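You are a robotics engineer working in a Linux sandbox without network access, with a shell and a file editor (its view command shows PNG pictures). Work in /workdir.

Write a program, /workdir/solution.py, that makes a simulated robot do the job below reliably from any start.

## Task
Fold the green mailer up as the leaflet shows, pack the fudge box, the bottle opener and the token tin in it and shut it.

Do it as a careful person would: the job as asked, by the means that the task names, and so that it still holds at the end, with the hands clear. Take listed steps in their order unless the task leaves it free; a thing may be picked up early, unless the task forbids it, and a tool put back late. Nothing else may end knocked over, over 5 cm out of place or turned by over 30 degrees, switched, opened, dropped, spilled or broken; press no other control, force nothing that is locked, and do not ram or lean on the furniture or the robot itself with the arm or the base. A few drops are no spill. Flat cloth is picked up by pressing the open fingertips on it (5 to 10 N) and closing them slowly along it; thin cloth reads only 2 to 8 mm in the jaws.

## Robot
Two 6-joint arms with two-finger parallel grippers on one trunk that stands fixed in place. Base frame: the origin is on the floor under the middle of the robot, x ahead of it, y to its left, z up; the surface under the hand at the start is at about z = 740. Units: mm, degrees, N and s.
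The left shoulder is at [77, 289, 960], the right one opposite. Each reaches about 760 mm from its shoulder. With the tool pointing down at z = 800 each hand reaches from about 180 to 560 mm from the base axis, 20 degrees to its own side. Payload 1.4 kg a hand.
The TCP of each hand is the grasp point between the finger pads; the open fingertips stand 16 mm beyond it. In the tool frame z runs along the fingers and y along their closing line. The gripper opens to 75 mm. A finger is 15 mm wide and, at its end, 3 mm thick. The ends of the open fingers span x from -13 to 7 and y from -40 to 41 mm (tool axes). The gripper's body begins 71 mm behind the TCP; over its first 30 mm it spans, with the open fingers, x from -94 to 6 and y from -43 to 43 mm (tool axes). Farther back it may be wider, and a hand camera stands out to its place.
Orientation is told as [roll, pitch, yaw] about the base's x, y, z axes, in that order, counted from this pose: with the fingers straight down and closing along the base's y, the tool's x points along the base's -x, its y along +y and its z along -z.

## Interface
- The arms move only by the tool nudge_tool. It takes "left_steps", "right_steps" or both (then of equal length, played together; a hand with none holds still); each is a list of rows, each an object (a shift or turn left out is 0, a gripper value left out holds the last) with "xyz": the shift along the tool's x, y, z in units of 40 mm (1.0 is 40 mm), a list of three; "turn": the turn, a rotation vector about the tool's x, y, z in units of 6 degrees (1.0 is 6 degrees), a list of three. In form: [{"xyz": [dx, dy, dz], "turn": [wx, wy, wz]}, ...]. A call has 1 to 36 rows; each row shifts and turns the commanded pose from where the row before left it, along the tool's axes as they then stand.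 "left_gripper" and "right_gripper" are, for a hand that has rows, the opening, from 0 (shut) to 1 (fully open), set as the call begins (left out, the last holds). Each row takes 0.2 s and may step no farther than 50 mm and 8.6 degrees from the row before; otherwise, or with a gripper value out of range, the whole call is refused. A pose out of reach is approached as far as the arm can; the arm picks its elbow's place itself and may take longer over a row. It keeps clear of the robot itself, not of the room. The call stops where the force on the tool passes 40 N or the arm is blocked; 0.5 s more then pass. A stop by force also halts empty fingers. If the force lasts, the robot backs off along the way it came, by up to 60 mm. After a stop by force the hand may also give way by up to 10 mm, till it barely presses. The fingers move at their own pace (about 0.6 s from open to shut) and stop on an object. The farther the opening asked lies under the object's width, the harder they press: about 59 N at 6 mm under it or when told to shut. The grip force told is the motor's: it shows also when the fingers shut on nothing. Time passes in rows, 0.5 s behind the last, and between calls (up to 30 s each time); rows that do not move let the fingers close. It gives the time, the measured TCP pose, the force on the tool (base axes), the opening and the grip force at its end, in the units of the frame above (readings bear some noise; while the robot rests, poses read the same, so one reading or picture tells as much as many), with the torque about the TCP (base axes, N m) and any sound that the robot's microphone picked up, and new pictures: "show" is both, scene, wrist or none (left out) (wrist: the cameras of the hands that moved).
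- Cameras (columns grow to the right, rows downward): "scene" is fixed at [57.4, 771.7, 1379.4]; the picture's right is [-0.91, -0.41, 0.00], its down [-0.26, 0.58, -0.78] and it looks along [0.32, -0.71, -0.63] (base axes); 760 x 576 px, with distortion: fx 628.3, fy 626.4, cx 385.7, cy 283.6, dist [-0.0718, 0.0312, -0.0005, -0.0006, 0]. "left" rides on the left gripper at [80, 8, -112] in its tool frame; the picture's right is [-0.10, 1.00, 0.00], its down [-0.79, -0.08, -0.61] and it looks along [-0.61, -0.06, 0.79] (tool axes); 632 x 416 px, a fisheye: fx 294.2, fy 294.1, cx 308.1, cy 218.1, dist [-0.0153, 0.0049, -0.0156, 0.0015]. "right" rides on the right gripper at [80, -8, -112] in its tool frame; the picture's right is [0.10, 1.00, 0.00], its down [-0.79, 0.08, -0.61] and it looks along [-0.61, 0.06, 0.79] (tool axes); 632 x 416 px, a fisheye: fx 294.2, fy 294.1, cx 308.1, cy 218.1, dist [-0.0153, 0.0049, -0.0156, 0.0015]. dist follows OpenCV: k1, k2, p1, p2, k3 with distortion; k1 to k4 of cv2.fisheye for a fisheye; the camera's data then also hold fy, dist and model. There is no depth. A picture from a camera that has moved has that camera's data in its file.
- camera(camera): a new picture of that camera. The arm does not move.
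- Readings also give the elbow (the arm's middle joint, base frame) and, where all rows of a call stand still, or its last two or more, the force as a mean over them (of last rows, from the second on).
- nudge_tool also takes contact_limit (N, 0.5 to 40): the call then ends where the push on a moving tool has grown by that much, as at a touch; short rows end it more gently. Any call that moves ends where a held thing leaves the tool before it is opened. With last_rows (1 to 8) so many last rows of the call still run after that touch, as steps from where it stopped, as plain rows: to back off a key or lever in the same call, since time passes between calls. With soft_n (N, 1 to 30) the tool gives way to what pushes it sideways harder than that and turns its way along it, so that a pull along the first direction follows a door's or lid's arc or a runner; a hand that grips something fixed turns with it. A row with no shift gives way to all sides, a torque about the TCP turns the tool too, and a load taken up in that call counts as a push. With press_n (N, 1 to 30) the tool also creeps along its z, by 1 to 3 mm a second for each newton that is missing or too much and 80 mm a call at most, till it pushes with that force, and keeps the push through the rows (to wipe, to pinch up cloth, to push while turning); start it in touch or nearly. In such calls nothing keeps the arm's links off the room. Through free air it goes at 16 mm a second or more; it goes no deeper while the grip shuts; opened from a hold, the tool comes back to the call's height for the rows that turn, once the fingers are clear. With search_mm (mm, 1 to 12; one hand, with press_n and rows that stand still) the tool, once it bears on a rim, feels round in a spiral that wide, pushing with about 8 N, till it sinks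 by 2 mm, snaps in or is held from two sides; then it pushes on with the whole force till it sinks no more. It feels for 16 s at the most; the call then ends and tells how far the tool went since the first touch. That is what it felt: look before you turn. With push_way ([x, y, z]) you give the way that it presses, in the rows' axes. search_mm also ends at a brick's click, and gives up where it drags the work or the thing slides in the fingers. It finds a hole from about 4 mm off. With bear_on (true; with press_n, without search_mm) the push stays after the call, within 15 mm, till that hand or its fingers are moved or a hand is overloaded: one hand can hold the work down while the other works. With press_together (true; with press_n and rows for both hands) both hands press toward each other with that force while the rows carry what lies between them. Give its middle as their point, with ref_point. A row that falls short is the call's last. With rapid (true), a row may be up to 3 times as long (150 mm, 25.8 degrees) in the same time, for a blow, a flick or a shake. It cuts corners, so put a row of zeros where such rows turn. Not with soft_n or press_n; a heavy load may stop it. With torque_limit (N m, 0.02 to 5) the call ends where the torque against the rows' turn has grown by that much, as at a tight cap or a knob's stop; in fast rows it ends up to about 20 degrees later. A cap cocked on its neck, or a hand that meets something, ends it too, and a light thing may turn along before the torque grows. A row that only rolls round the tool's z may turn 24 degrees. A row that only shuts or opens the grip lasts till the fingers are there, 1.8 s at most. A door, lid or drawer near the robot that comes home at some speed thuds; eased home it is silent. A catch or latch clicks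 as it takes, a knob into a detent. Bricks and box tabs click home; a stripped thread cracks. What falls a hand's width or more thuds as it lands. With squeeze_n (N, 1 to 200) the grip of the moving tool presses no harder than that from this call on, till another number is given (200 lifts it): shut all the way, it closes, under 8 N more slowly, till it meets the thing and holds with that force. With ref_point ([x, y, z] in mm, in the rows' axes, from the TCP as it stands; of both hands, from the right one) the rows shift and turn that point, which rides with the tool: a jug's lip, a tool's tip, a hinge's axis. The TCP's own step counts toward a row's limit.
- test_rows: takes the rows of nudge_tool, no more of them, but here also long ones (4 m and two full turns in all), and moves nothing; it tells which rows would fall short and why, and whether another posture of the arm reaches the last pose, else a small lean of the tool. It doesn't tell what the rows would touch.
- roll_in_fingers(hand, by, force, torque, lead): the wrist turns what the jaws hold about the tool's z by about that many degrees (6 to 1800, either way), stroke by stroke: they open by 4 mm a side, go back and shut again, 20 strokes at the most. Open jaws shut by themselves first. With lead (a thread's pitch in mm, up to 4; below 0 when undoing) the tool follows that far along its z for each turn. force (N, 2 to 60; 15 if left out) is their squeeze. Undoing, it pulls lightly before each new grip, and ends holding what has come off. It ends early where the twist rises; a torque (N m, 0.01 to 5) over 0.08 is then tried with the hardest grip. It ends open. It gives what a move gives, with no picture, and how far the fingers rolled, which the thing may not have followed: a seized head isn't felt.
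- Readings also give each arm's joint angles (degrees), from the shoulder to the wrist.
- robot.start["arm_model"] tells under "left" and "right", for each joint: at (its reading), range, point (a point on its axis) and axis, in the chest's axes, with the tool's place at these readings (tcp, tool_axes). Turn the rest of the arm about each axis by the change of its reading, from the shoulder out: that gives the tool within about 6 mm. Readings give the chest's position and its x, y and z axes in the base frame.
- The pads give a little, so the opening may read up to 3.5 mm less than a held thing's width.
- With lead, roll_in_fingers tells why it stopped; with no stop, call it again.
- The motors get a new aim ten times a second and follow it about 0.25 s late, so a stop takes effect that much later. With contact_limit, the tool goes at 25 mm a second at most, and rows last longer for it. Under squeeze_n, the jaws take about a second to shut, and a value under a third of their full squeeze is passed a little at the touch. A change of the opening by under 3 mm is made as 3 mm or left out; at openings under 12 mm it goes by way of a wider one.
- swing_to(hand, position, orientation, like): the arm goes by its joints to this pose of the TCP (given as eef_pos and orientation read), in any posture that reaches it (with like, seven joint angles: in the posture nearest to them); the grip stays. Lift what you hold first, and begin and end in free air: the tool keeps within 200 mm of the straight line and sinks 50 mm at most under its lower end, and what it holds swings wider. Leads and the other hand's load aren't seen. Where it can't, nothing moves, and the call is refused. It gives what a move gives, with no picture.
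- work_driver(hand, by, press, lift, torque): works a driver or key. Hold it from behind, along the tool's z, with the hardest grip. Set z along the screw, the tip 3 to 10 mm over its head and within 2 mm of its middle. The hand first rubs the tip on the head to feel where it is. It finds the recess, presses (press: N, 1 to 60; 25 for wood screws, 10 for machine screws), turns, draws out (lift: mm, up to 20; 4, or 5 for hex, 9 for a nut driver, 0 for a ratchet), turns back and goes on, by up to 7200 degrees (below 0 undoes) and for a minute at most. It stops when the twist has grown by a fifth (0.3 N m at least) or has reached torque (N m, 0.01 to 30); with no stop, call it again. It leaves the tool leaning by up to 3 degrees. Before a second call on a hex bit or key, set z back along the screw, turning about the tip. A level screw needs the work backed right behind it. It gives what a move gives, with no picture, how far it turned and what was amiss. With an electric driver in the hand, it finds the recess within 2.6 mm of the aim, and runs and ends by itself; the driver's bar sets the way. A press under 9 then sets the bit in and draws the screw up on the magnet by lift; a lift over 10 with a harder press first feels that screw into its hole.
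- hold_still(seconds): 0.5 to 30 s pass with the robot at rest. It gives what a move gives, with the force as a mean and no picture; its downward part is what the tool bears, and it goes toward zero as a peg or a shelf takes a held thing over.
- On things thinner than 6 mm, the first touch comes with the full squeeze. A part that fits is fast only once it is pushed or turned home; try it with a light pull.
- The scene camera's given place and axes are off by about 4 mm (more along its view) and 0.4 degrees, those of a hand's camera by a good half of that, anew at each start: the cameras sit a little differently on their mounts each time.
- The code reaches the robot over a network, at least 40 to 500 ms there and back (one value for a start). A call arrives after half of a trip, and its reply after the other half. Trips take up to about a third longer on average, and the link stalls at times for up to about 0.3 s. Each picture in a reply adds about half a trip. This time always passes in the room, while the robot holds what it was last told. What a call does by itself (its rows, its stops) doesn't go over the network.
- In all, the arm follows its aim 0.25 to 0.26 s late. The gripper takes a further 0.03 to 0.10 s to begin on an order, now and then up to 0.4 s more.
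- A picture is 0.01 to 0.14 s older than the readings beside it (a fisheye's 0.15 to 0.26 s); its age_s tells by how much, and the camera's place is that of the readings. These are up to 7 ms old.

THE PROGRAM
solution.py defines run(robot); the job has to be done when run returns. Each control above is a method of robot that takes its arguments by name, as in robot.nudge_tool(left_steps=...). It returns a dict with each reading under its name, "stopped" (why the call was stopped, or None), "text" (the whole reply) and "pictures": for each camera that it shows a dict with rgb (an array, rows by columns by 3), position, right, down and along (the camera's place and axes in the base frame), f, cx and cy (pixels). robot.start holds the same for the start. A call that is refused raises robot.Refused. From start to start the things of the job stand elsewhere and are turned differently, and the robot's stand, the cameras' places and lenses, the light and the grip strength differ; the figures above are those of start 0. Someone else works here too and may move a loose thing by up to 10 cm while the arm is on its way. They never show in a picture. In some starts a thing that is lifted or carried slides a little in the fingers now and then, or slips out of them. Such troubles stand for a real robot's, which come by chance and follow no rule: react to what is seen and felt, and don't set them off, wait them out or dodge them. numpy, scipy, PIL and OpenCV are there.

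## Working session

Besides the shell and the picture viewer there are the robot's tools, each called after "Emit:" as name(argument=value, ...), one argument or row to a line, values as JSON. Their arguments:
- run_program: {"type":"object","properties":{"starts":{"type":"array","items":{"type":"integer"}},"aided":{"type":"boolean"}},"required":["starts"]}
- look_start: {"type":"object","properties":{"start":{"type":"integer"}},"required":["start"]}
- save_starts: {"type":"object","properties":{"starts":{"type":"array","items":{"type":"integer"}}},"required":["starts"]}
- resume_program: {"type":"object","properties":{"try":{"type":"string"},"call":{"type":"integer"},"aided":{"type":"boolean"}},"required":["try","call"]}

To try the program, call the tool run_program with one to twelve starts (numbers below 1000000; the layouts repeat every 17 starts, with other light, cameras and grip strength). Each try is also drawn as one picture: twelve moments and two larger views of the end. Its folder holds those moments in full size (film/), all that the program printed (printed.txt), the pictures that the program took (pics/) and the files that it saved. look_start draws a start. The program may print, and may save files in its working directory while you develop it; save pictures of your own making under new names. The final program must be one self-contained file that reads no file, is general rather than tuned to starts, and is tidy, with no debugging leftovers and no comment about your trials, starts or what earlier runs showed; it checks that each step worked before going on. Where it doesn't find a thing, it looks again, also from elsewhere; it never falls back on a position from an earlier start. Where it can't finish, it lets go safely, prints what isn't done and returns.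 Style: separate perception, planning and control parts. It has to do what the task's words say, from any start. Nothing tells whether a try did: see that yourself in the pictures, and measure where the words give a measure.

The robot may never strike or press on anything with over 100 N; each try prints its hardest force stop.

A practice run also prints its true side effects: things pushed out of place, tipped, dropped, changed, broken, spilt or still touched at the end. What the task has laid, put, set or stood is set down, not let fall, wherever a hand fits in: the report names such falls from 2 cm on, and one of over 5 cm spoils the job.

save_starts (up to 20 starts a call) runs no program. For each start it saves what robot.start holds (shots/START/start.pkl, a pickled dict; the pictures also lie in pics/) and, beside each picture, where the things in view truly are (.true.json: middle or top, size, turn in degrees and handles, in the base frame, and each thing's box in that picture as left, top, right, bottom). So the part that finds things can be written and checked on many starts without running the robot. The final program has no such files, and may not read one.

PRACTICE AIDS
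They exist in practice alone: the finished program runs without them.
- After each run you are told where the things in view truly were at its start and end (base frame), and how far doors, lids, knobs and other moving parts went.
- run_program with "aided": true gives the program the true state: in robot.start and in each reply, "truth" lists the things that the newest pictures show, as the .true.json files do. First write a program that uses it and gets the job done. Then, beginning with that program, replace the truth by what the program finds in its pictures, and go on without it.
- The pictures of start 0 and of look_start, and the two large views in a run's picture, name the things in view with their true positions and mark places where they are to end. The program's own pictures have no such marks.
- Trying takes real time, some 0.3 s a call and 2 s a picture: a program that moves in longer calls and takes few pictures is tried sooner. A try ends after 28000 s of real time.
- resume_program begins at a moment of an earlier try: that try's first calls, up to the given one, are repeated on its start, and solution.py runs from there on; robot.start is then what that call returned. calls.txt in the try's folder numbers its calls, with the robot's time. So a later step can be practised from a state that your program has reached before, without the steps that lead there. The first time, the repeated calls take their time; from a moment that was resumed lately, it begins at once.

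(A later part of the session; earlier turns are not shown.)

```bash
cd /workdir && cat src/n_job.py && wc -l src/*
```

```text
# ======================================================================
# Control: the job
# ======================================================================

# changes: the crease angles that the action is meant to leave; first: a stage that has to hold before each try
Stage = namedtuple("Stage", "name action changes done tries first", defaults=[None])


class Job(Folder, Packer, Closer):
    """The stages, their checks and their retries."""

    def stages(self):
        """The job in its order."""
        def both(name, angle):
            return {(name, LEFT): angle, (name, RIGHT): angle}

        def folded(least):
            return lambda: all(self.angles[name] > angle for name, angle in least.items())

        def sideways(within, turned):
            return Stage("turn the blank", self.turn_sideways, {},
                         lambda: self.lies_at(sideways_pose(self.table), within, turned), 14)

        def square(within, turned):
            return Stage("turn the mailer", self.turn_square, {"front": 88},
                         lambda: self.lies_at(square_pose(self.table), within, turned), 5)

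        still_sideways, still_square = sideways(35, 14), square(30, 10)
        yield Stage("clear the space", self.clear_space, {}, lambda: not self.in_the_way(), 12)
        yield sideways(15, 6)
        yield Stage("loosen the front wall", self.loosen_front, {"front": 20}, folded({"front": 10}), 8, still_sideways)
        yield Stage("loosen the tuck", self.loosen_tuck, {"tuck": 21}, folded({"tuck": 10}), 8, still_sideways)
        yield Stage("raise the back wall", self.fold_back, {"back": 91, "lid": -6, "tuck": 18, **both("back ear", -40)},
                    folded({"back": 82}), 3, still_sideways)
        yield Stage("raise the front wall", self.fold_front, {"front": 90, **both("front ear", -29)}, folded({"front": 82}), 3)
        yield square(20, 6)
        for side, hand_name in ((LEFT, "left"), (RIGHT, "right")):
            ears = [("back ear", side), ("front ear", side)]
            yield Stage(f"fold the {hand_name} ears", partial(self.fold_ears, side),
                        {**dict.fromkeys(ears, 84), "back": 83, "front": 83}, folded(dict.fromkeys(ears, 70)), 4, still_square)
        for side, hand_name in ((RIGHT, "right"), (LEFT, "left")):
            yield Stage(f"roll the {hand_name} side", partial(self.roll_side, side),
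                        {("outer", side): 90, ("top", side): 90, "back": 88, "front": 88},
                        partial(self.is_rolled, side), 4, still_square)
        for item in self.items:
            yield Stage(f"pack the {item.name}", partial(self.pack, item), {}, partial(self.is_packed, item), 12, still_square)
        yield Stage("crease the lid", self.crease_lid, {"lid": 53, "tuck": 20, **both("wing", -11)}, folded({"lid": 38}), 3)
        yield Stage("fold the wings", self.fold_wings, {"lid": 39, "tuck": 4, **both("wing", 87)}, folded(both("wing", 72)), 3)
        creased = Stage("crease the tuck", self.crease_tuck, {"lid": 70, "tuck": 30}, folded({"tuck": 18}), 3)
        yield creased
        yield Stage("tuck the lid in", self.tuck_in, {"lid": 91, "tuck": 88}, folded({"lid": 75, "tuck": 75}), 4, creased)
        yield Stage("shut the lid", self.shut_lid, {"lid": 91}, lambda: "lid" in self.pressed and self.angles["lid"] > 78, 3)

    def back_off(self):
        """Put back what is carried, let go, and draw both hands out along their fingers and then up."""
        rig = self.rig
        for _ in range(3):
            if rig.load and rig.load.item.fills(rig.load.arm.width):
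                arm, item, _ = rig.load
                with suppress(Trouble):
                    rig.move({arm: arm.goal @ shift(0, 0, min(0, arm.goal[2, 3] - TABLE_Z - 100))}, speed=60)
                    self.set_down(item.pose, 90)
        rig.load = None
        for arm in rig.arms:
            if arm.goal[2, 3] < 900:
                with suppress(Trouble):
                    rig.move({arm: [arm.pose @ shift(0, 0, -z) for z in (5, 70)]}, grips={arm: min(75, arm.width + 16)},
                             wait=3, speed=80, squeeze_n=200)
                    rig.move({arm: shift(0, 30 * arm.outward, max(0, 900 - arm.goal[2, 3])) @ arm.goal})

    def achieve(self, stage):
        """Work at a stage, and measure the mailer after each try, until it is done."""
        for _ in range(stage.tries):
            if stage.done():
                return
            if stage.first:
                self.achieve(stage.first)
            try:
                stage.action()
            except Trouble as trouble:
                log("TROUBLE", trouble)
                print(f"Backing off from the step to {stage.name}: {trouble}")
                self.back_off()
            self.locate(stage.changes)
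        if not stage.done():
            raise Trouble(f"it did not work to {stage.name}")


def run(robot):
    job = Job(Rig(robot))
    to_do = list(job.stages())
    try:
        job.survey()
        while to_do:
            job.achieve(to_do[0])
            to_do.pop(0)
        print("The mailer is folded, packed and shut.")
    except (Trouble, robot.Refused) as trouble:
        job.back_off()
        print(f"Stopped: {trouble}. Not done: {', '.join(stage.name for stage in to_do)}.")
   143 src/a_geom.py
    77 src/b_kin.py
    85 src/c_mailer.py
    52 src/d_things.py
    89 src/e_cam.py
   252 src/f_see.py
   162 src/g_plan.py
   248 src/h_ctl.py
   132 src/i_scout.py
    76 src/j_hands.py
   366 src/k_fold.py
   146 src/l_pack.py
   150 src/m_close.py
   102 src/n_job.py
  2080 total
```

```bash
cd /workdir && cat src/g_plan.py src/h_ctl.py
```

```text
# ======================================================================
# Planning: where things go, and the hand poses that take them there
# ======================================================================

HOVER = shift(0, 0, -60)   # where a hand waits before it goes for a thing
CARRY_HEIGHT = 42


def distances(points, others):
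    """From each point to the nearest of the others."""
    return spatial.cKDTree(others).query(points)[0]


def headroom(poses):
    """How far above the table the hand's body stays at these fingertip poses."""
    return (poses[..., 2, :3] @ (HAND_BALLS[1:, :3] - TIP).T - HAND_BALLS[1:, 3]).min(-1) + poses[..., 2, 3] - TABLE_Z


def panel_edges(box, angles):
    """Points along the edges of the mailer's panels."""
    poses = panel_poses(angles)
    outlines = [apply(box @ poses[name], np.pad(panel[3], ((0, 0), (0, 1)))) for name, panel in PANELS.items()]
    return np.vstack([np.linspace(o, np.roll(o, 1, 0), 6).reshape(-1, 3) for o in outlines])


class Zone:
    """The convex part of the table that spans some points."""

    def __init__(self, points):
        self.sides = spatial.ConvexHull(points[:, :2]).equations

    def distance(self, points):
        return (points[..., :2] @ self.sides[:, :2].T + self.sides[:, 2]).max(-1)


def sideways_pose(table):
    """Where the long walls are folded: the lid lies to the robot's left."""
    return flat_pose(min(max(table.far - 245, table.near + 105), 425), 0, 0)


def square_pose(table):
    """Where all later steps are done: the front wall faces the robot."""
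    return flat_pose(np.clip(table.near + 85, 405, 430), 0, -90)


def turning_way(box, table, beyond=0, count=25):
    """Poses that lead the flat blank to its sideways pose, or some degrees beyond, clear of the leaflet."""
    shares, target = np.linspace(0, 1, count), sideways_pose(table)
    x, y = np.linspace(box[:2, 3], target[:2, 3], count).T
    first = wrap(yaw_of(box) + 45) - 45
    yaw = np.linspace(first, -np.sign(first) * beyond, count)
    over = np.array([apply(pose, RIM)[:, 0].max() for pose in flat_pose(x, y, yaw)]) - (table.far - 8)
    return flat_pose(x - np.maximum(0, over - max(0, over[0]) * (1 - shares)), y, yaw)


def work_zone(box, table):
    """What the mailer and the hands will sweep over until the packing."""
    for_hands = [apply(sideways_pose(table), [[-20, 420, 0], [110, 420, 0]]),
                 apply(square_pose(table), [[x, y, 0] for x in (-335, 335) for y in (-75, 100)])]
    return Zone(np.vstack([apply(pose, RIM) for pose in turning_way(box, table)] + for_hands))


def drag_spots(boxes, table):
    """A spot on the flat card for each hand: far apart, on the table and in reach all the way."""
    grid = np.mgrid[-210:211:15, -105:271:15].reshape(2, -1).T
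    ring = 14 * np.array([[1, 0], [0, 1], [-1, 0], [0, -1]])
    spots = np.array([[*p, BOARD] for p in grid if on_blank(p + ring).all()])
    tracks = np.array([apply(box, spots)[:, :2] for box in boxes])
    on_base = (np.abs(spots[:, :2]) < [110, 70]).all(1)
    worth = []
    for side in (1, -1):
        far = np.linalg.norm(tracks - [60, 300 * side], axis=-1).max(0)
        worth.append(-2 * np.maximum(0, far - 500) - 60 * on_base - 1000 * (tracks[..., 0].min(0) < max(table.near + 30, 305)))
    apart = np.minimum((tracks[:, :, None, 1] - tracks[:, None, :, 1]).min(0), 300)
    left, right = np.unravel_index((apart + worth[0][:, None] + worth[1] - 0.01 * np.abs(spots).sum(1)).argmax(), apart.shape)
    return spots[left], spots[right]


def plan_turn(arms, box, target):
    """An arm, and its poses that lead the mailer by the front wall toward a target, as far as one grip reaches."""
    boxes = blend(box, target, np.linspace(0, 1, 13))
    ways = np.array([boxes @ hand([along, -61, 42], yaw, (lean, -2)) for along in (35, -35) for yaw in (0, 180)
                     for lean in (0, 10, -10)])
    for arm in arms:
        ease = np.minimum.accumulate(np.minimum(arm.ease(ways), arm.ease(shift(0, 0, 85) @ ways)), axis=1)
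        best = np.clip(ease, 0, 25).sum(1) + 1000 * (ease > 0).sum(1)
        if best.max() >= 2000:
            return arm, ways[best.argmax(), ease[best.argmax()] > 0]
    raise Trouble("the front wall is out of reach")


def free_spot(item, arm, table, zone, others):
    """The best place for an item: on the open table, outside the zone, handy for the arm, with a clear way to it."""
    home, here = arm.chain.points[0, :2], item.pose[:2, 3]
    spots = np.mgrid[290:541:12, -540:541:12].reshape(2, -1).T.astype(float)
    spots = spots[(spots[:, 1] * home[1] > 0) & (table.room(spots) > item.radius + 10)]
    if not len(spots):
        raise Trouble("there is no free place on the table")
    way = distances(np.linspace(here, spots, 12)[1:], others).min(0)
    worth = (2 * np.minimum(zone.distance(spots) - item.radius, 15)
             + np.minimum(distances(spots, others) - item.radius, 40) + 0.3 * np.minimum(way - item.radius, 5)
             - 0.5 * np.maximum(0, np.linalg.norm(spots - home, axis=1) - 420) - 0.3 * np.maximum(0, 330 - spots[:, 0])
             - 0.02 * np.linalg.norm(spots - here, axis=1))
    return spots[worth.argmax()]


def plan_drag(arm, item, spot, obstacles):
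    """Fingertip poses that draw an item toward a spot: from behind it where the hand gets there, else by its top.
    The first two lie in the air: over the item, and over the place to touch down."""
    middle = item.pose[:2, 3]
    onward, homeward = unit(spot - middle), unit(arm.chain.points[0, :2] - middle)
    end = middle + onward * min(160, np.linalg.norm(spot - middle))
    back, aside = ((middle - item.footprint()) @ [[onward[0], -onward[1]], [onward[1], onward[0]]]).T
    behind = back[np.abs(aside) < 15].max()
    options = [(turn, lean) for turn in (0, -45, 45, -90, 90) for lean in range(-40, 61, 5)]
    for first, last, height, least in ((behind + 28, behind, 1, 5), (0, 0, item.height, -5)):
        start = middle - first * onward
        track = TABLE_Z * UP + [[*middle, item.height], [*start, 32],
                                *np.linspace([*start, height], [*end - last * onward, height], 5)]
        ways = np.array([hand(track, arm.bearing(middle) + turn, lean * homeward) for turn, lean in options])
        ways = ways @ shift(3, 0, 0)
        ways[..., 2, 3] += 10 * np.abs(ways[..., 2, 0])   # it is the tips' lower corner that touches
        ways[:, 0] = ways[:, 0] @ HOVER
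        ease = np.minimum(arm.ease(ways, obstacles), headroom(ways) - 5).min(1)
        best = (np.minimum(ease, 18) - np.abs(options) @ [0.01, 0.2]).argmax()
        if ease[best] > least:
            log("drag", first, options[best], ease[best], ways[best, [2, -1], :3, 3], arm.posture(ways[best, :3])[0][:, 2])
            return ways[best]
    raise Trouble(f"the {item.name} is out of reach")


def plan_carry(arm, item, grips, targets, obstacles, bulk=None):
    """The grip and the target pose that suit the arm best, or None; bulk is the way the hand has to face at the target."""
    picks = item.pose @ grips
    at_pick = arm.ease(np.array([picks @ HOVER, picks, shift(0, 0, CARRY_HEIGHT) @ picks]), obstacles).min(0)
    places = targets[:, None] @ grips
    usable = np.broadcast_to(at_pick > 0, places.shape[:2]).copy()
    if bulk is not None:
        usable &= -places[..., :3, 0] @ bulk > 0.99
    if not usable.any():
        return None
    target, grip = np.nonzero(usable)
    ease = np.minimum(np.minimum(at_pick[grip], arm.ease(places[usable], obstacles if bulk is None else None)), 25)
    best = (ease - 10 * np.linalg.norm(grips[grip, :2, 2], axis=1) - 0.1 * target).argmax()
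    return (grips[grip[best]], targets[target[best]]) if ease[best] > 0 else None


def wall_force(angle, lever=52, width=190):
    """The push that holds a crease at this angle."""
    return 2.26 * width * np.radians(0.45 * angle + 5.5) / lever


def on_tuck(lid, tuck, lever, height):
    return on_panel("tuck", {"back": 89, "lid": lid, "tuck": tuck}, [0, 236.7 + lever, height])


def straddle(width, tilt, height, out=0):
    """Fingers astride the side wall, with the outer one's tip at this height and this far from the wall."""
    toe = np.array([100.5 + out, -10, height])
    return turn_about(toe, [0, tilt, 0]) @ hand(toe - [width / 2, 0, 0], 90, (0, -28))


# ======================================================================
# Control: the arms, commanded in true room coordinates
# ======================================================================

TIP = np.array([0.0, 0, 16])   # the shut fingertips in the tool's frame
HAND_BALLS = np.array([[-25, 0, -35, 25], [-43, 25, -85, 30], [-43, -25, -85, 30], [-70, 0, -85, 28],
                       [85, 0, -118, 28], [-43, 0, -166, 45]], float)   # middle and radius, in the tool's frame
STAND = np.array([[0, 0, 835], [163, 440, 20]])                         # middle and half size
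JOINT_MARGINS = np.array([5, 5, 20, 5, 5, 5])                           # a nearly straight elbow makes the arm sway
FORCE_STEP = 7.0   # a push changes by no more than this from row to row


def wrenches(forces):
    """Forces, with a torque of zero where none is given."""
    forces = np.atleast_2d(forces)
    return np.pad(forces, ((0, 0), (0, 6 - forces.shape[1])))


class Arm:
    def __init__(self, name, start):
        self.name = name
        self.chain = Chain(start["arm_model"][name], np.array(start["chest position"]))
        self.errors = ERROR_MEAN.copy()
        self.outward = 1 if name == "left" else -1
        self.sightings, self.tips, self.wood = [], [], None
        self.heading = np.zeros(6)
        self.push = np.zeros(6)   # the force and torque that the present aim is meant to give
        self.lags = np.array([-FRICTION_LAG, FRICTION_LAG])
        self.run_up = np.zeros(6)
        self.take(start)
        self.aim, self.aim_q, self.goal_q = self.reading, self.q, self.q
        self.mount = self.nominal_mount = inv(self.reading) @ View(start["pictures"][name]).pose

    def take(self, reply):
        turn = Rotation.from_euler("xyz", reply[self.name + "_orientation"], degrees=True).as_matrix()
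        self.reading = frame(turn @ DOWN, reply[self.name + "_eef_pos"])
        self.q = self.chain.solve(self.reading, np.array(reply[self.name + "_joint angles"])[JOINTS])[0]
        self.force = np.array(reply.get(self.name + "_mean force", reply[self.name + "_wrist_force"]))
        self.width = reply[self.name + "_gripper_width"]

    @property
    def link_q(self):
        """The links' angles: the motors' angles less the play in the gears."""
        return self.q - BACKLASH * np.clip((self.aim_q - self.q) / FRICTION_LAG, -1, 1)

    @property
    def pose(self):
        """Where the fingertips truly are."""
        return self.chain.true_pose(self.link_q, self.errors) @ shift(*TIP)

    @property
    def goal(self):
        """Where the fingertips were last sent."""
        return self.chain.true_pose(self.goal_q, self.errors) @ shift(*TIP)

    def camera_at(self, q):
        return self.chain.true_pose(q, self.errors) @ self.mount

    def easy_lean(self, points):
        """The lean toward the shoulder that brings points on the table well within reach."""
        home = self.chain.points[0, :2] - np.asarray(points)[..., :2]
        return unit(home) * np.maximum(0, np.linalg.norm(home, axis=-1, keepdims=True) - 440) * 0.23

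    def bearing(self, point):
        """The direction from the shoulder to a point."""
        x, y = np.asarray(point)[:2] - self.chain.points[0, :2]
        return np.degrees(np.arctan2(y, x))

    def posture(self, poses):
        """Joint angles for fingertip poses, found from the arm's middle posture, and by how much each is missed."""
        return self.chain.solve(poses @ shift(*-TIP), MIDDLE_POSTURE, self.errors)

    def ease(self, poses, obstacles=None):
        """How far from joint limits (degrees), the stand and obstacles (mm) the poses are; below 0 they won't do."""
        q, miss = self.posture(poses)
        limits = (np.minimum(q - self.chain.limits[:, 0], self.chain.limits[:, 1] - q) - JOINT_MARGINS).min(-1)
        tool = self.chain.read_pose(q)
        balls = (tool[..., None, :3, :3] @ HAND_BALLS[:, :3, None])[..., 0] + tool[..., None, :3, 3]
        stand = (np.linalg.norm(np.maximum(0, np.abs(balls - STAND[0]) - STAND[1]), axis=-1) - HAND_BALLS[:, 3]).min(-1)
        room = limits + 99 if obstacles is None else (distances(balls, obstacles) - HAND_BALLS[:, 3]).min(-1)
        return np.minimum.reduce([limits, stand - 26, room - 12]) - 10 * (miss > 1) * miss

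    def joints_for(self, poses):
        """Joint angles along a way of fingertip poses, from the present posture on, and by how much each is missed."""
        q, miss = self.chain.solve(poses @ shift(*-TIP), self.goal_q, self.errors)
        for _ in range(4):
            first = (miss > 1).argmax()
            if first:
                q[first:], miss[first:] = self.chain.solve(poses[first:] @ shift(*-TIP), q[first - 1], self.errors)
        return q, miss

    def plan(self, poses, forces):
        """Joint aims that follow the poses in spite of friction, and push with the forces."""
        q, miss = self.joints_for(poses)
        if miss.max() > 5:
            raise Trouble(f"the {self.name} hand cannot reach {np.round(poses[miss.argmax(), :3, 3])}")
        jacobian = self.chain.jacobian(q, TIP) * np.repeat([np.degrees(1e-3), 1], 3)[:, None]
        aims = []
        for row, extra in zip(q, (jacobian * forces[..., None]).sum(1) / STIFFNESS):
            moved = row - self.goal_q
            self.heading = np.clip(self.heading + moved / 0.15, -1, 1)
            self.run_up = np.where(moved * self.run_up >= 0, self.run_up + moved, moved)
            aims.append(row + self.lead(self.heading) + extra)
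            self.goal_q = row
        self.push = forces[-1]
        return np.array(aims)

    def lead(self, heading):
        """How far the aim has to run ahead of joints that move this way."""
        return self.lags.mean(0) + heading * ((self.lags[1] - self.lags[0]) / 2 + BACKLASH)

    def learn_lags(self):
        """After a free move, note how far each joint that ran a good way stayed behind its aim."""
        for way, sign in enumerate((-1, 1)):
            lag = sign * np.clip(sign * (self.aim_q - self.q), 0.3 * FRICTION_LAG, 1.7 * FRICTION_LAG)
            self.lags[way] += np.where(sign * self.run_up > 3, 0.25 * (lag - self.lags[way]), 0)

    def correction(self):
        """A joint aim that takes each joint the rest of the way to its goal."""
        miss = self.goal_q - self.link_q
        lag = self.aim_q - self.q
        far = np.abs(miss) > 0.15
        onward = lag * np.sign(miss) > 0.6 * FRICTION_LAG
        aim = np.where(onward, self.aim_q + 0.8 * miss, self.goal_q + self.lead(0.8 * np.sign(miss)))
        self.heading = np.where(far, np.sign(miss), self.heading)
        return np.where(far, aim, self.aim_q)


class Rig:
    """Both arms."""

    def __init__(self, robot):
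        self.robot = robot
        self.left, self.right = Arm("left", robot.start), Arm("right", robot.start)
        self.arms = [self.left, self.right]
        self.reply = robot.start
        self.load = None   # what is being carried
        self.clicks = 0

    def take(self, reply):
        self.reply = reply
        self.clicks += str(reply.get("heard")).count("click")
        for arm in self.arms:
            arm.take(reply)

    def send(self, aims, grips=None, **options):
        """Play joint aims, {arm: rows}."""
        count = max(len(a) for a in aims.values())
        tracks = {arm: np.vstack([arm.aim_q, a] + [a[-1:]] * (count - len(a))) for arm, a in aims.items()}
        strides = np.array([gap(p[1:], p[:-1]) for p in (arm.chain.read_pose(t) for arm, t in tracks.items())])
        parts = np.maximum(np.linalg.norm(strides[..., :3], axis=-1) / 45, np.linalg.norm(strides[..., 3:], axis=-1) / 8)
        times = np.concatenate([i + np.arange(1, n + 1) / n for i, n in enumerate(parts.max(0).astype(int) + 1)])
        while len(times):
            call = dict(options)
            for arm, track in tracks.items():
                q = np.array([np.interp(times[:36], np.arange(count + 1), joint) for joint in track.T]).T
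                poses = arm.chain.read_pose(q)
                steps = inv(np.concatenate([[arm.aim], poses[:-1]])) @ poses
                call[arm.name + "_steps"] = [{"xyz": (s[:3, 3] / 40).tolist(), "turn": (unrot(s) / 6).tolist()}
                                             for s in steps]
                if grips and arm in grips:
                    call[arm.name + "_gripper"] = float(np.clip(grips[arm] / 75, 0, 1))
                arm.aim, arm.aim_q = poses[-1], q[-1]
            self.take(self.robot.nudge_tool(**call))
            times = times[36:]
            if self.reply["stopped"] or "short by" in self.reply["text"]:
                log("STOP", self.reply["stopped"], [l for l in self.reply["text"].split("\n") if "short" in l])
                return self.recover(tracks, grips, options)

    def recover(self, tracks, grips, options):
        """A stop cancels the aims of both arms. Fingers that merely slid off the card go on; all else is trouble."""
        reason = self.reply["stopped"] or "a hand fell short of its pose"
        done = sum(np.abs(track[1:] - arm.q).sum(1) for arm, track in tracks.items()).argmin()
        rest = {arm: tracks[arm][1 + done:] if arm in tracks else arm.aim_q[None] for arm in self.arms}
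        wishes = {arm: (arm.goal_q, arm.push) for arm in self.arms}
        for arm in self.arms:
            self.anchor(arm)
        if self.load or "left the tool" not in reason:
            raise Trouble(reason)
        for arm in self.arms:
            arm.goal_q, arm.push = wishes[arm]
        self.send({arm: np.vstack([np.linspace(arm.q, rows[0], 3, endpoint=False), rows]) for arm, rows in rest.items()},
                  grips, **options)

    def anchor(self, arm):
        """After a stop, give the arm a known aim again: the pose that it is in."""
        arm.aim, arm.aim_q, arm.goal_q, arm.push = arm.reading, arm.q, arm.q, np.zeros(6)
        turn = Rotation.from_matrix(arm.aim[:3, :3] @ DOWN).as_euler("xyz", degrees=True)
        with suppress(self.robot.Refused):
            self.take(self.robot.swing_to(hand=arm.name, position=arm.aim[:3, 3].tolist(), orientation=turn.tolist()))

    def move(self, paths, speed=150, push=None, grips=None, wait=0, rest=1, **options):
        """Take the fingertips through poses, {arm: poses}, in step with each other. push: {arm: force or forces}."""
        ways = {arm: np.concatenate([[arm.goal], np.reshape(p, (-1, 4, 4))]) for arm, p in paths.items()}
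        legs = np.array([gap(w[1:], w[:-1]) for w in ways.values()])
        lengths = np.maximum(np.linalg.norm(legs[..., :3], axis=-1), 4 * np.linalg.norm(legs[..., 3:], axis=-1)).max(0)
        marks = np.concatenate([[0], np.cumsum(lengths + 1e-3)])
        pushes = {arm: wrenches((push or {}).get(arm, np.zeros(3))) + np.zeros((len(lengths), 1)) for arm in ways}
        ramp = int(max(np.linalg.norm((pushes[arm][0] - arm.push)[:3]) for arm in ways) / FORCE_STEP)
        count, wait = int(marks[-1] / (0.2 * speed)) + 1, max(wait, ramp)
        at = np.interp(np.arange(1 - wait, count + 1) / count * marks[-1], marks, np.arange(len(marks)))
        leg = np.minimum(at.astype(int), len(lengths) - 1)
        aims = {}
        for (arm, way), steps in zip(ways.items(), legs):
            poses = nudged(way[leg], steps[leg] * (at - leg)[:, None])
            forces = pushes[arm][leg]
            forces[:ramp] = np.linspace(arm.push, forces[0], ramp + 2)[1:-1]
            rows = arm.plan(poses, forces)
            aims[arm] = np.vstack([rows] + [rows[-1:]] * rest)
        self.send(aims, grips, **options)
        if rest >= 2 and not push:
            for arm in aims:
                arm.learn_lags()

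    def travel(self, goals, speed=220, rest=2, **options):
        """Straight through free air to poses, {arm: pose}, turning the hand the way that its joints allow."""
        paths = {}
        for arm, goal in goals.items():
            by_joints = arm.chain.true_pose(np.linspace(arm.goal_q, arm.posture(goal)[0], 9)[1:], arm.errors) @ shift(*TIP)
            by_joints[-1] = goal
            straight = frame(by_joints[:, :3, :3], np.linspace(arm.goal[:3, 3], goal[:3, 3], 9)[1:])
            paths[arm] = straight if arm.joints_for(straight)[1].max() < 1 else by_joints
        self.move(paths, speed, rest=rest, **options)

    def press(self, forces, first=0.08):
        """Lean on what the fingertips touch, building the forces up gently."""
        shares = [s for s in (0.08, 0.16, 0.3, 0.6, 1, 1) if s >= first]
        self.send({arm: arm.plan(np.array([arm.goal] * len(shares)), arm.push + np.outer(shares, wrenches(force) - arm.push))
                   for arm, force in forces.items()})

    def settle(self, *arms, within=1.2, tries=3):
        """Bring free hands the last millimetres to their goals."""
        for _ in range(tries):
            off = [arm for arm in arms if np.linalg.norm(arm.pose[:3, 3] - arm.goal[:3, 3]) > within]
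            if off:
                self.send({arm: np.array([arm.correction()] * 2) for arm in off})

    def grip(self, widths, **options):
        self.send({arm: arm.aim_q[None] for arm in widths}, widths, **options)

    def look(self, arm):
        """A new picture from a hand's camera, placed by the error model."""
        view = View(self.robot.camera(camera=arm.name)["pictures"][arm.name])
        view.arm, view.q, view.pose = arm, arm.link_q, arm.camera_at(arm.link_q)
        arm.wood = view.name_colours(arm.wood, arm.mount, arm.width)
        return view
```

```bash
cd /workdir && cat src/k_fold.py
```

```text
# ======================================================================
# Control: folding the walls
# ======================================================================

class Folder(Hands):
    """From the flat blank to the open box."""

    def turn_sideways(self):
        """Press a fingertip of each hand on the blank and slide it on toward its sideways pose.
        The fingertips slip on the card, so aim the farther the more the last slide fell short."""
        short = 0 if self.slid_to is None else abs(gap(self.slid_to, self.box)[5])
        rig, boxes = self.rig, turning_way(self.box, self.table, min(0.6 * short, 12))
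        stages = int(np.abs(gap(boxes[1:], boxes[:-1])[:, 5].sum()) / 62) + 1
        boxes = boxes[np.linspace(0, (len(boxes) - 1) / stages, 7).round().astype(int)]
        ways = {}
        for arm, spot in zip(rig.arms, drag_spots(boxes, self.table)):
            track = np.array([apply(box, spot) for box in boxes])
            ways[arm] = hand(track, -30 * arm.outward, arm.easy_lean(track) + [0, 12 if arm is rig.left else -20])
            log("spot", spot)
        rig.travel({arm: shift(0, 0, 110) @ way[0] for arm, way in ways.items()}, grips=dict.fromkeys(ways, 0), rest=0)
        self.come_down({arm: way[0] for arm, way in ways.items()})
        reach = {arm: np.linalg.norm(way[-1, :3, 3] - way[0, :3, 3]) for arm, way in ways.items()}
        press = {arm: 5 + 8 * reach[arm] / max(reach.values()) for arm in ways}   # the pivot rubs less if it is pressed lightly
        rig.press({arm: -press[arm] * UP for arm in ways})
        trim = {arm: np.zeros(3) for arm in ways}
        pushes = {arm: press[arm] * (TABLE_FRICTION * unit(np.diff(way[:, :3, 3], axis=0)) - UP) for arm, way in ways.items()}
        for part in ([0, 1], [2, 3], [4, 5], [5], [5]):
            rig.move({arm: way[1:][part] for arm, way in ways.items()},
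                     speed=70, push={arm: pushes[arm][part] + trim[arm] for arm in ways})
            for arm in ways:
                trim[arm] = np.clip(trim[arm] + 0.15 * gap(arm.goal, arm.pose)[:3] * [1, 1, 0], -5, 5)
                note(f"slid {np.round(trim[arm], 1)}", arm, Bench(np.eye(4)))
        rig.move({arm: shift(0, 0, 6) @ arm.pose for arm in ways}, speed=40)
        self.lift(*ways)
        self.box = self.slid_to = boxes[-1]

    def sideways_bench(self):
        """With +x toward the robot; also the arms by the front wall and by the lid."""
        return Bench(self.box, -1, np.clip((self.box[0, 3] - 345) / 75, 0.1, 1)), self.rig.right, self.rig.left

    def pinch_up(self, arm, bench, edge, out, span, yaw, lean, squeeze=8, tilts=(26, 38)):
        """Raise a flat flap a little: one pad takes its edge, the other stands on the card behind its crease."""
        rig = self.rig
        edge, out = np.array([*edge, 0.0]), np.array([*out, 0.0])
        axis, heel = np.cross(out, UP), edge - span * out + BOARD * UP

        def stance(width, tilt, back=0):
            return bench.place(turn_about(heel, tilt * axis) @ hand(heel + (width / 2 - back) * out, yaw, bench.slack * lean))

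        above = stance(75, -2, (75 - span) * 0.4)
        rig.move({arm: [shift(0, 0, z) @ above for z in (60, 12)]}, grips={arm: 75}, rest=2, squeeze_n=squeeze)
        rig.settle(arm)
        rig.move({arm: above}, speed=30, rest=0)
        rig.press({arm: -5 * UP}, 0.3)
        note("landed", arm, bench)
        rig.grip({arm: span})
        note("gathered", arm, bench)
        heel += ((bench.tip(arm) - heel) @ out - span / 2) * out
        rig.move({arm: stance(span, -2)}, push={arm: -6 * UP}, rest=0)
        rig.press({arm: bench.wrench(-18 * UP, -8 * out)}, 0.6)
        on_heel = bench.wrench(-18 * UP - 3 * out, -span / 2 * out)
        for top in tilts:
            rig.grip({arm: span - 6})
            note("shut", arm, bench)
            rig.move({arm: [stance(span, t) for t in np.linspace(0, top, 4)[1:]]}, push={arm: on_heel}, speed=150)
            note("tilted", arm, bench)
            if top < tilts[-1]:
                rig.move({arm: [stance(75, top), stance(75, top / 2), stance(75, 0)]}, grips={arm: 75}, speed=100,
                         push={arm: bench.wrench(-18 * UP, -25 * out)})
                note("again", arm, bench)
                rig.move({arm: stance(span, 0)}, push={arm: bench.wrench(-18 * UP, -25 * out)}, rest=0)
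        rig.grip({arm: 75}, squeeze_n=200)
        rig.move({arm: shift(*bench.vector(25 * out + 60 * UP)) @ arm.goal}, speed=100)
        note("pinched", arm, bench)

    def loosen_front(self):
        bench, arm, _ = self.sideways_bench()
        self.pinch_up(arm, bench, (30, -121.8), (0, -1), 67, 180, (22, 0))

    def loosen_tuck(self):
        bench, _, arm = self.sideways_bench()
        self.pinch_up(arm, bench, (0, 294.4), (0, 1), 65, 180, (22, 0))

    def push_wall(self, name, angles, bench, worker, grip, holder, stand, along=0, rest=3):
        """Push a long wall through these angles, near its top."""
        def tip(angle):
            return on_panel(name, {name: angle}, [along, np.sign(PANELS[name][1][1]) * 111, -3.2])

        forces = [wall_force(a) * unit(tip(a + 1) - tip(a - 1)) if a > before else np.zeros(3)
                  for a, before in zip(angles, [2 * angles[0] - angles[1], *angles])]
        self.sweep(worker, bench.hand([tip(a) for a in angles], *grip), bench.vector(forces), holder, stand, 70, rest)
        note("pushed", worker, bench)

    def flatten(self, name, bench, worker, grips, holder, stand, along=0):
        """Press a long wall that leans far in almost flat, so that it springs back to upright."""
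        def tip(angle):
            return on_panel(name, {name: angle}, [along, np.sign(PANELS[name][1][1]) * 112, -2])

        angles = np.array([148, 154, 160, 160, 160, 160])
        forces = [(wall_force(a) + 0.3 * (a - 138)) * unit(tip(a + 1) - tip(a - 1)) for a in angles]
        self.drive(worker, bench.hand([tip(a) for a in angles], *grips), bench.vector(forces), holder, stand, bench, 1, 0.4)

    def fold_back(self):
        bench, holder, worker = self.sideways_bench()
        grip, stand = (180, (8, 52)), bench.hand([12, -32, 2], 180, (12, -52))
        self.come_down({worker: bench.hand([0, 307, 3], *grip), holder: stand}, 50, grips={worker: 0, holder: 0})
        self.rig.press({holder: -PIN * UP})
        self.sweep(worker, bench.hand([[0, 307, 5], [0, 282, 5]], *grip), bench.vector([0, -1, 0]), holder, stand, 40, 2)
        note("under", worker, bench)
        tips = [on_panel("tuck", {"back": 42 * t, "lid": 18 * t, "tuck": 15 + 10 * t}, [0, 294.4, -3.2])
                - 14 * unit([0, 0.7, 1]) for t in np.linspace(0.15, 1, 7)]
        self.sweep(worker, bench.hand(tips, *grip), 0, holder, stand, 80)
        note("raised", worker, bench)
        tips = [on_panel("lid", {"back": back, "lid": lid}, [0, y, -3.2])
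                for back, lid, y in ((52, 18, 215), (60, 14, 170), (68, 8, 130))]
        self.sweep(worker, bench.hand(tips, *grip), bench.vector([[0, -1, 0.5], [0, -2.5, 0.5], [0, -4, 1]]), holder, stand, 80)
        note("slid", worker, bench)
        self.push_wall("back", np.linspace(75, 140, 6), bench, worker, grip, holder, stand, rest=0)
        self.flatten("back", bench, worker, (180, (8, 40)), holder, stand)
        self.push_wall("back", [140, 120, 100, 85, 70], bench, worker, grip, holder, stand, rest=0)
        self.rig.move({worker: bench.hand([0, 130, 50], *grip), holder: holder.goal @ shift(0, 0, -45)},
                      grips={holder: 14}, wait=4, speed=60)
        note("holder up", holder, bench)
        self.rig.move({holder: shift(*bench.vector([0, -65, 50])) @ holder.goal})
        note("holder off", holder, bench)

    def fold_front(self):
        bench, worker, stop = self.sideways_bench()
        stand = bench.hand([30, 65, 0], 180, (10, 45))
        # wall angle, lean of the hand, the fingertips' y and z, force along y and z
        way = np.array([[19, 16, -136, 5, 0, 0], [19, 16, -120, 5, 4, 0], [27, 13, -118, 11, 6, 0],
                        [36, 10, -115, 17, 6, 0], [48, 6, -108, 25, 6, 0], [60, 3, -98, 32, 6, -0.5],
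                        [75, 0, -83, 39, 6, -1], [90, 0, -67, 44, 6, -1.5], [105, 0, -49, 48, 7, -2],
                        [118, 10, -35, 47, 7.5, -3], [130, 20, -27, 42, 7.5, -5], [141, 28, -20, 35, 7.5, -7]])
        poses = bench.hand([[30, y, z] for y, z in way[:, 2:4]], 180, [[15, -lean] for lean in way[:, 1]])
        forces = bench.vector([[0, y, z] for y, z in way[:, 4:]])
        self.come_down({worker: poses[0], stop: stand}, 45, grips={worker: 0, stop: 0})
        self.rig.press({stop: -PIN * UP})
        self.drive(worker, poses[1:], forces[1:], stop, stand, bench)
        self.flatten("front", bench, worker, (180, (15, -28)), stop, stand, 30)
        self.push_wall("front", [140, 120, 100, 85, 70], bench, worker, (180, (15, -25)), stop, stand, 30, 0)
        self.rig.move({worker: bench.hand([30, -130, 110], 180, (15, -20)),
                       stop: shift(*bench.vector([0, 90, 70])) @ stop.goal}, wait=2)

    def turn_square(self):
        """Take the mailer by its front wall and turn it on toward its square pose."""
        rig = self.rig
        arm, way = plan_turn([rig.right, rig.left], self.box, square_pose(self.table))
        rig.travel({arm: shift(0, 0, 85) @ way[0]}, grips={arm: 50}, rest=0)
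        rig.move({arm: [shift(0, 0, 40) @ way[0], way[0]]}, speed=120, rest=2)
        self.grip_card(arm)
        note("gripped", arm, Bench(self.box))
        in_hand = inv(arm.pose) @ self.box
        rig.move({arm: way}, speed=120, rest=2)
        self.box = laid_flat(arm.pose @ in_hand)
        rig.grip({arm: 40})
        self.lift(arm, by=80)

    def pin_base(self, side):
        """The other arm pins the mailer at its far end, while the arm on this side works."""
        holder, far = self.arm_at(-side), Bench(self.box, -side)
        stand = far.hand([44, -15, 2], 84, (13, -25))
        self.rig.move({holder: shift(0, 0, 110) @ stand}, grips={holder: 0}, speed=200, rest=0)
        self.come_down({holder: stand}, 40)
        self.rig.press({holder: -PIN * UP})
        note("pinned", holder, far)
        return holder, stand

    def fold_ears(self, side):
        bench, worker = Bench(self.box, side), self.arm_at(side)
        self.rig.move({worker: bench.hand([200, -10, 110], 35, (30, -10))}, grips={worker: 0})
        holder, stand = self.pin_base(side)
        # ear angle, the hand's yaw and lean
        back_grips = [[-58, 62, 41, 0], [0, 55, 42, -8], [22, 45, 39, -20], [45, 35, 32, -30], [90, 22, 21, -40],
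                      [147, 20, 20, -40]]
        front_grips = [[-58, 20, 25, -15], [90, 20, 22, -5], [140, 20, 27, 0]]
        for wall, way, grips in (("back", 1, np.array(back_grips)), ("front", -1, np.array(front_grips))):
            if self.angles[wall + " ear", side] > 70:
                continue
            ear = wall + " ear", 1

            def tip(angle, lever=33):
                height = np.interp(angle, [-60, 0, 45], [24, 20, 15]) if wall == "back" else 15
                return on_panel(ear, {wall: 88, ear: angle}, [95 + lever, way * (59 + height), -6])

            def pose(angle, lever=33):
                yaw, *lean = [np.interp(angle, grips[:, 0], column) for column in grips.T[1:]]
                return bench.hand(tip(angle, lever), yaw, lean)

            start, around = pose(-60, 44), np.array([[75, -35, 45], [55, 18, 15], [12, 18, 4], [0, 3, 0]]) * [1, way, 1]
            for part, speed in ((around[:2], 140), (around[2:], 80)):
                self.sweep(worker, [shift(*bench.vector(v)) @ start for v in part], 0, holder, stand, speed, 0)
            note("behind", worker, bench)
            angles = [-30, 0, 22, 45, 68, 90, 110, 127, grips[-1, 0]]
            forces = bench.vector([wall_force(a + 25, 40, 36) * unit((tip(a + 1) - tip(a - 1)) * [1, 1, 0]) for a in angles])
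            self.steer({worker: [pose(a) for a in angles], holder: [stand] * len(angles)},
                       {worker: forces, holder: -forces - PIN * UP})
            self.dwell(3)
            back = [pose(a) for a in (120, 85, 48)]
            self.sweep(worker, back + [shift(*bench.vector([55, -25 * way, 45])) @ back[-1]], 0, holder, stand, 130, 0)
            note("let go", worker, bench)
        self.lift(holder, by=110)

    def right_walls(self, side, walls):
        """Pinch an ear and draw it down to the floor and a little up again; that stands its wall upright."""
        rig, arm, bench = self.rig, self.arm_at(side), Bench(self.box, side)
        holder, _ = self.pin_base(side)
        for wall in walls:
            inward = np.array([1, -1 if wall == "back" else 1, 1])
            hold = bench.hand([96, -29, 42] * inward, 90, (0, -46 if wall == "back" else -27))
            rig.travel({arm: shift(*bench.vector([30, 0, 0])) @ hold @ shift(0, 0, -90)}, grips={arm: 40}, rest=0)
            self.come_down({arm: hold}, 45)
            self.grip_card(arm, squeeze_n=8)
            note("ear held", arm, bench)
            rig.move({arm: shift(*bench.vector([-1, 7, -5.5] * inward)) @ hold},
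                     push={arm: bench.vector([0, 1.5, -3] * inward)}, speed=30)
            rig.press({arm: bench.vector([0, 3, -8] * inward)}, 0.6)
            note("ear down", arm, bench)
            rig.move({arm: shift(*bench.vector([0, -2.2, 1.6] * inward)) @ arm.pose}, rest=2)
            rig.settle(arm)
            note("ear up", arm, bench)
            rig.move({arm: [arm.goal @ shift(0, 0, -z) for z in (20, 75)]}, grips={arm: 36}, wait=4, squeeze_n=200)
            note("ear free", arm, bench)
        self.lift(holder, by=110)

    def raise_side(self, side):
        """Tip the mailer by its front wall, so that a finger gets under the flat side, and lift that side."""
        rig, worker, holder = self.rig, self.arm_at(side), self.arm_at(-side)
        outer, top, inner = (("outer", 1), ("top", 1), ("inner", 1))
        bench, far, lean = Bench(self.box, side), Bench(self.box, -side), (48, -8)
        hold = hand([35, -61, 44], 180, (8, -2))
        rig.travel({holder: far.place(shift(0, 0, 75) @ hold), worker: bench.hand([255, -15, 110], 90, lean)},
                   grips={holder: 45, worker: 0}, rest=0)
        rig.move({holder: [far.place(shift(0, 0, z) @ hold) for z in (40, 0)],
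                  worker: bench.hand([[255, -15, z] for z in (60, 25)], 90, lean)}, rest=2)
        self.grip_card(holder)
        in_hand = inv(holder.pose) @ self.box
        rig.move({holder: far.place(turn_about([98, 0, 0], [0, 8, 0]) @ hold)}, push={holder: 1.0 * UP}, speed=60)
        note("tipped", holder, far)
        rig.move({worker: bench.hand([[245, -15, 9], [216, -15, 9]], 90, lean)}, speed=60)
        note("under", worker, bench)
        rig.move({holder: far.place(hold)}, speed=60)
        self.box = laid_flat(holder.pose @ in_hand)
        bench = Bench(self.box, side)
        rig.grip({holder: 30})
        note("down", holder, far)
        self.lift(holder, by=50)
        holder, stand = self.pin_base(side)
        tips = [on_panel(inner, {outer: 45 * t, top: 17 * t, inner: 15 * t}, [228.7, -15, -3.2])
                - 13 * unit([0.6, 0, 1]) for t in np.linspace(0.25, 1, 5)]
        self.sweep(worker, bench.hand(tips + [[125, -15, 75]], 90, lean), bench.vector([-1, 0, 0.5]), holder, stand, 70)
        note("raised", worker, bench)
        rig.grip({worker: 47})
        return holder, stand

    def reach_around_side(self, side):
        """Take a side that is half rolled between the open fingers."""
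        worker, bench = self.arm_at(side), Bench(self.box, side)
        self.rig.travel({worker: bench.place(straddle(47, 48, 100, 85))}, grips={worker: 47})
        holder, stand = self.pin_base(side)
        around = [straddle(47, 48, *spot) for spot in ((55, 75), (37, 52), (45, 25))]
        self.sweep(worker, bench.place(around), 0, holder, stand, 80)
        note("around", worker, bench)
        return holder, stand

    def roll_over(self, bench, worker, holder, stand):
        """The open fingers stand the outer wall up and roll the rest over it."""
        def go(stages, push, speed):
            poses = bench.place([straddle(47, *stage) for stage in stages])
            self.sweep(worker, poses, bench.vector(push), holder, stand, speed, 2)
            note(f"rolling {push[0]:.1f}", worker, bench)

        go([(48, 53, 8)], [-2, 0, 0], 80)
        go([(32, 53, 2), (18, 54)], [-1, 0, -1.5], 80)
        push = np.array([-1, 0, -2.0])
        for stage in ((12, 52), (5, 44), (0, 33)):
            push[0] += 0.25 * (gap(worker.goal, worker.pose)[:3] @ bench.vector([1, 0, 0]))
            go([stage], push, 60)
            push += [-0.7, 0, -0.7]
        self.rig.press({holder: -LIGHT_PIN * UP}, 0.6)
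        self.rig.move({worker: bench.place(straddle(28, -3, 20))},
                      push={worker: bench.vector([-2, 0, -4])}, speed=40, grips={worker: 28}, squeeze_n=20)
        note("near", worker, bench)

    def lock_tabs(self, side, clicks):
        """Squeeze the double wall and draw it down till more clicks than these were heard; tell where the wall stands."""
        rig, worker, bench = self.rig, self.arm_at(side), Bench(self.box, side)

        def go(tilt, height, push=(0, 0, 0), **options):
            rig.move({worker: bench.place(straddle(11, tilt, height))}, push={worker: bench.vector(push)}, **options)

        for force in (18, 23, 23):
            go(0, 25, (-1, 0, 0), speed=30, grips={worker: 0}, rest=3, squeeze_n=20)
            note("gently", worker, bench)
            rig.grip({worker: 0}, squeeze_n=200)
            note("shut", worker, bench)
            if not 6 < worker.width < 12:
                raise Trouble("the side wall is not between the fingers")
            bench = Bench(bench.frame @ shift(bench.tip(worker)[0] - 95, 0, 0) @ np.diag([side, 1, 1, 1]), side)
            go(-5, 23, -8 * UP, speed=30, grips={worker: 0}, squeeze_n=force - 2)
            note("tilt", worker, bench)
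            go(-3, 15, -force * UP, speed=15)
            note("dragged", worker, bench)
            rig.move({worker: worker.pose}, rest=0)
            go(0, 27, grips={worker: 45 if rig.clicks > clicks else 15}, wait=2, rest=0, squeeze_n=200)
            note("open", worker, bench)
            if rig.clicks > clicks:
                go(3, 82, grips={worker: 45})
                return bench
        raise Trouble("the tabs did not click")

    def leave_side(self, worker, holder, stand):
        """A side that is not locked springs against the fingers: keep the mailer pinned until they are out."""
        self.rig.move({holder: stand}, push={holder: -PIN * UP}, speed=40)
        self.rig.grip({worker: 47}, squeeze_n=200)
        self.lift(worker, by=75)
        note("left", worker, Bench(self.box))

    def press_home(self, side, bench):
        """Press on the top of a rolled side; if the fingertips slide off it, aim a little to the other side."""
        rig, arm, spot = self.rig, self.arm_at(side), np.array([91.0, -10, 65])
        for _ in range(3):
            top = bench.hand(spot, 48, (4, -25))
            rig.move({arm: [shift(0, 0, z) @ top for z in (20, 9)]}, grips={arm: 0}, rest=2)
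            rig.settle(arm)
            rig.move({arm: top}, speed=30)
            rig.press({arm: -15 * UP})
            note("pressed", arm, bench)
            x, _, z = bench.tip(arm)
            if z > 56:
                self.pressed.add(side)
                return
            spot[0] += 4 * np.sign(95 - x)
            rig.move({arm: shift(0, 0, 85 - z) @ arm.pose})

    def roll_side(self, side):
        rig, worker = self.rig, self.arm_at(side)
        if side in self.locked and self.angles["outer", side] > 80:
            self.press_home(side, Bench(self.box, side))
            self.lift(worker, by=100)
            return
        half_rolled = self.angles["outer", side] > 30
        leaning = [wall for wall in ("back", "front") if self.angles[wall] < 83] if half_rolled else ["back"]
        if leaning and -side not in self.locked:
            self.right_walls(-side, leaning)
            if half_rolled:   # the pinning hand may have touched the raised side
                self.locate({**dict.fromkeys(leaning, 88), ("outer", side): 52})
        holder, stand = self.reach_around_side(side) if half_rolled else self.raise_side(side)
        clicks = rig.clicks
        try:
            self.roll_over(Bench(self.box, side), worker, holder, stand)
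            bench = self.lock_tabs(side, clicks)
        except Trouble:
            self.leave_side(worker, holder, stand)
            raise
        finally:
            if rig.clicks > clicks:
                self.locked.add(side)
                self.angles.update({("inner", side): 90, ("back ear", side): 89, ("front ear", side): 89})
        self.press_home(side, bench)
        self.lift(*rig.arms, by=100)

    def is_rolled(self, side):
        return side in self.pressed and self.angles["outer", side] > 80
```

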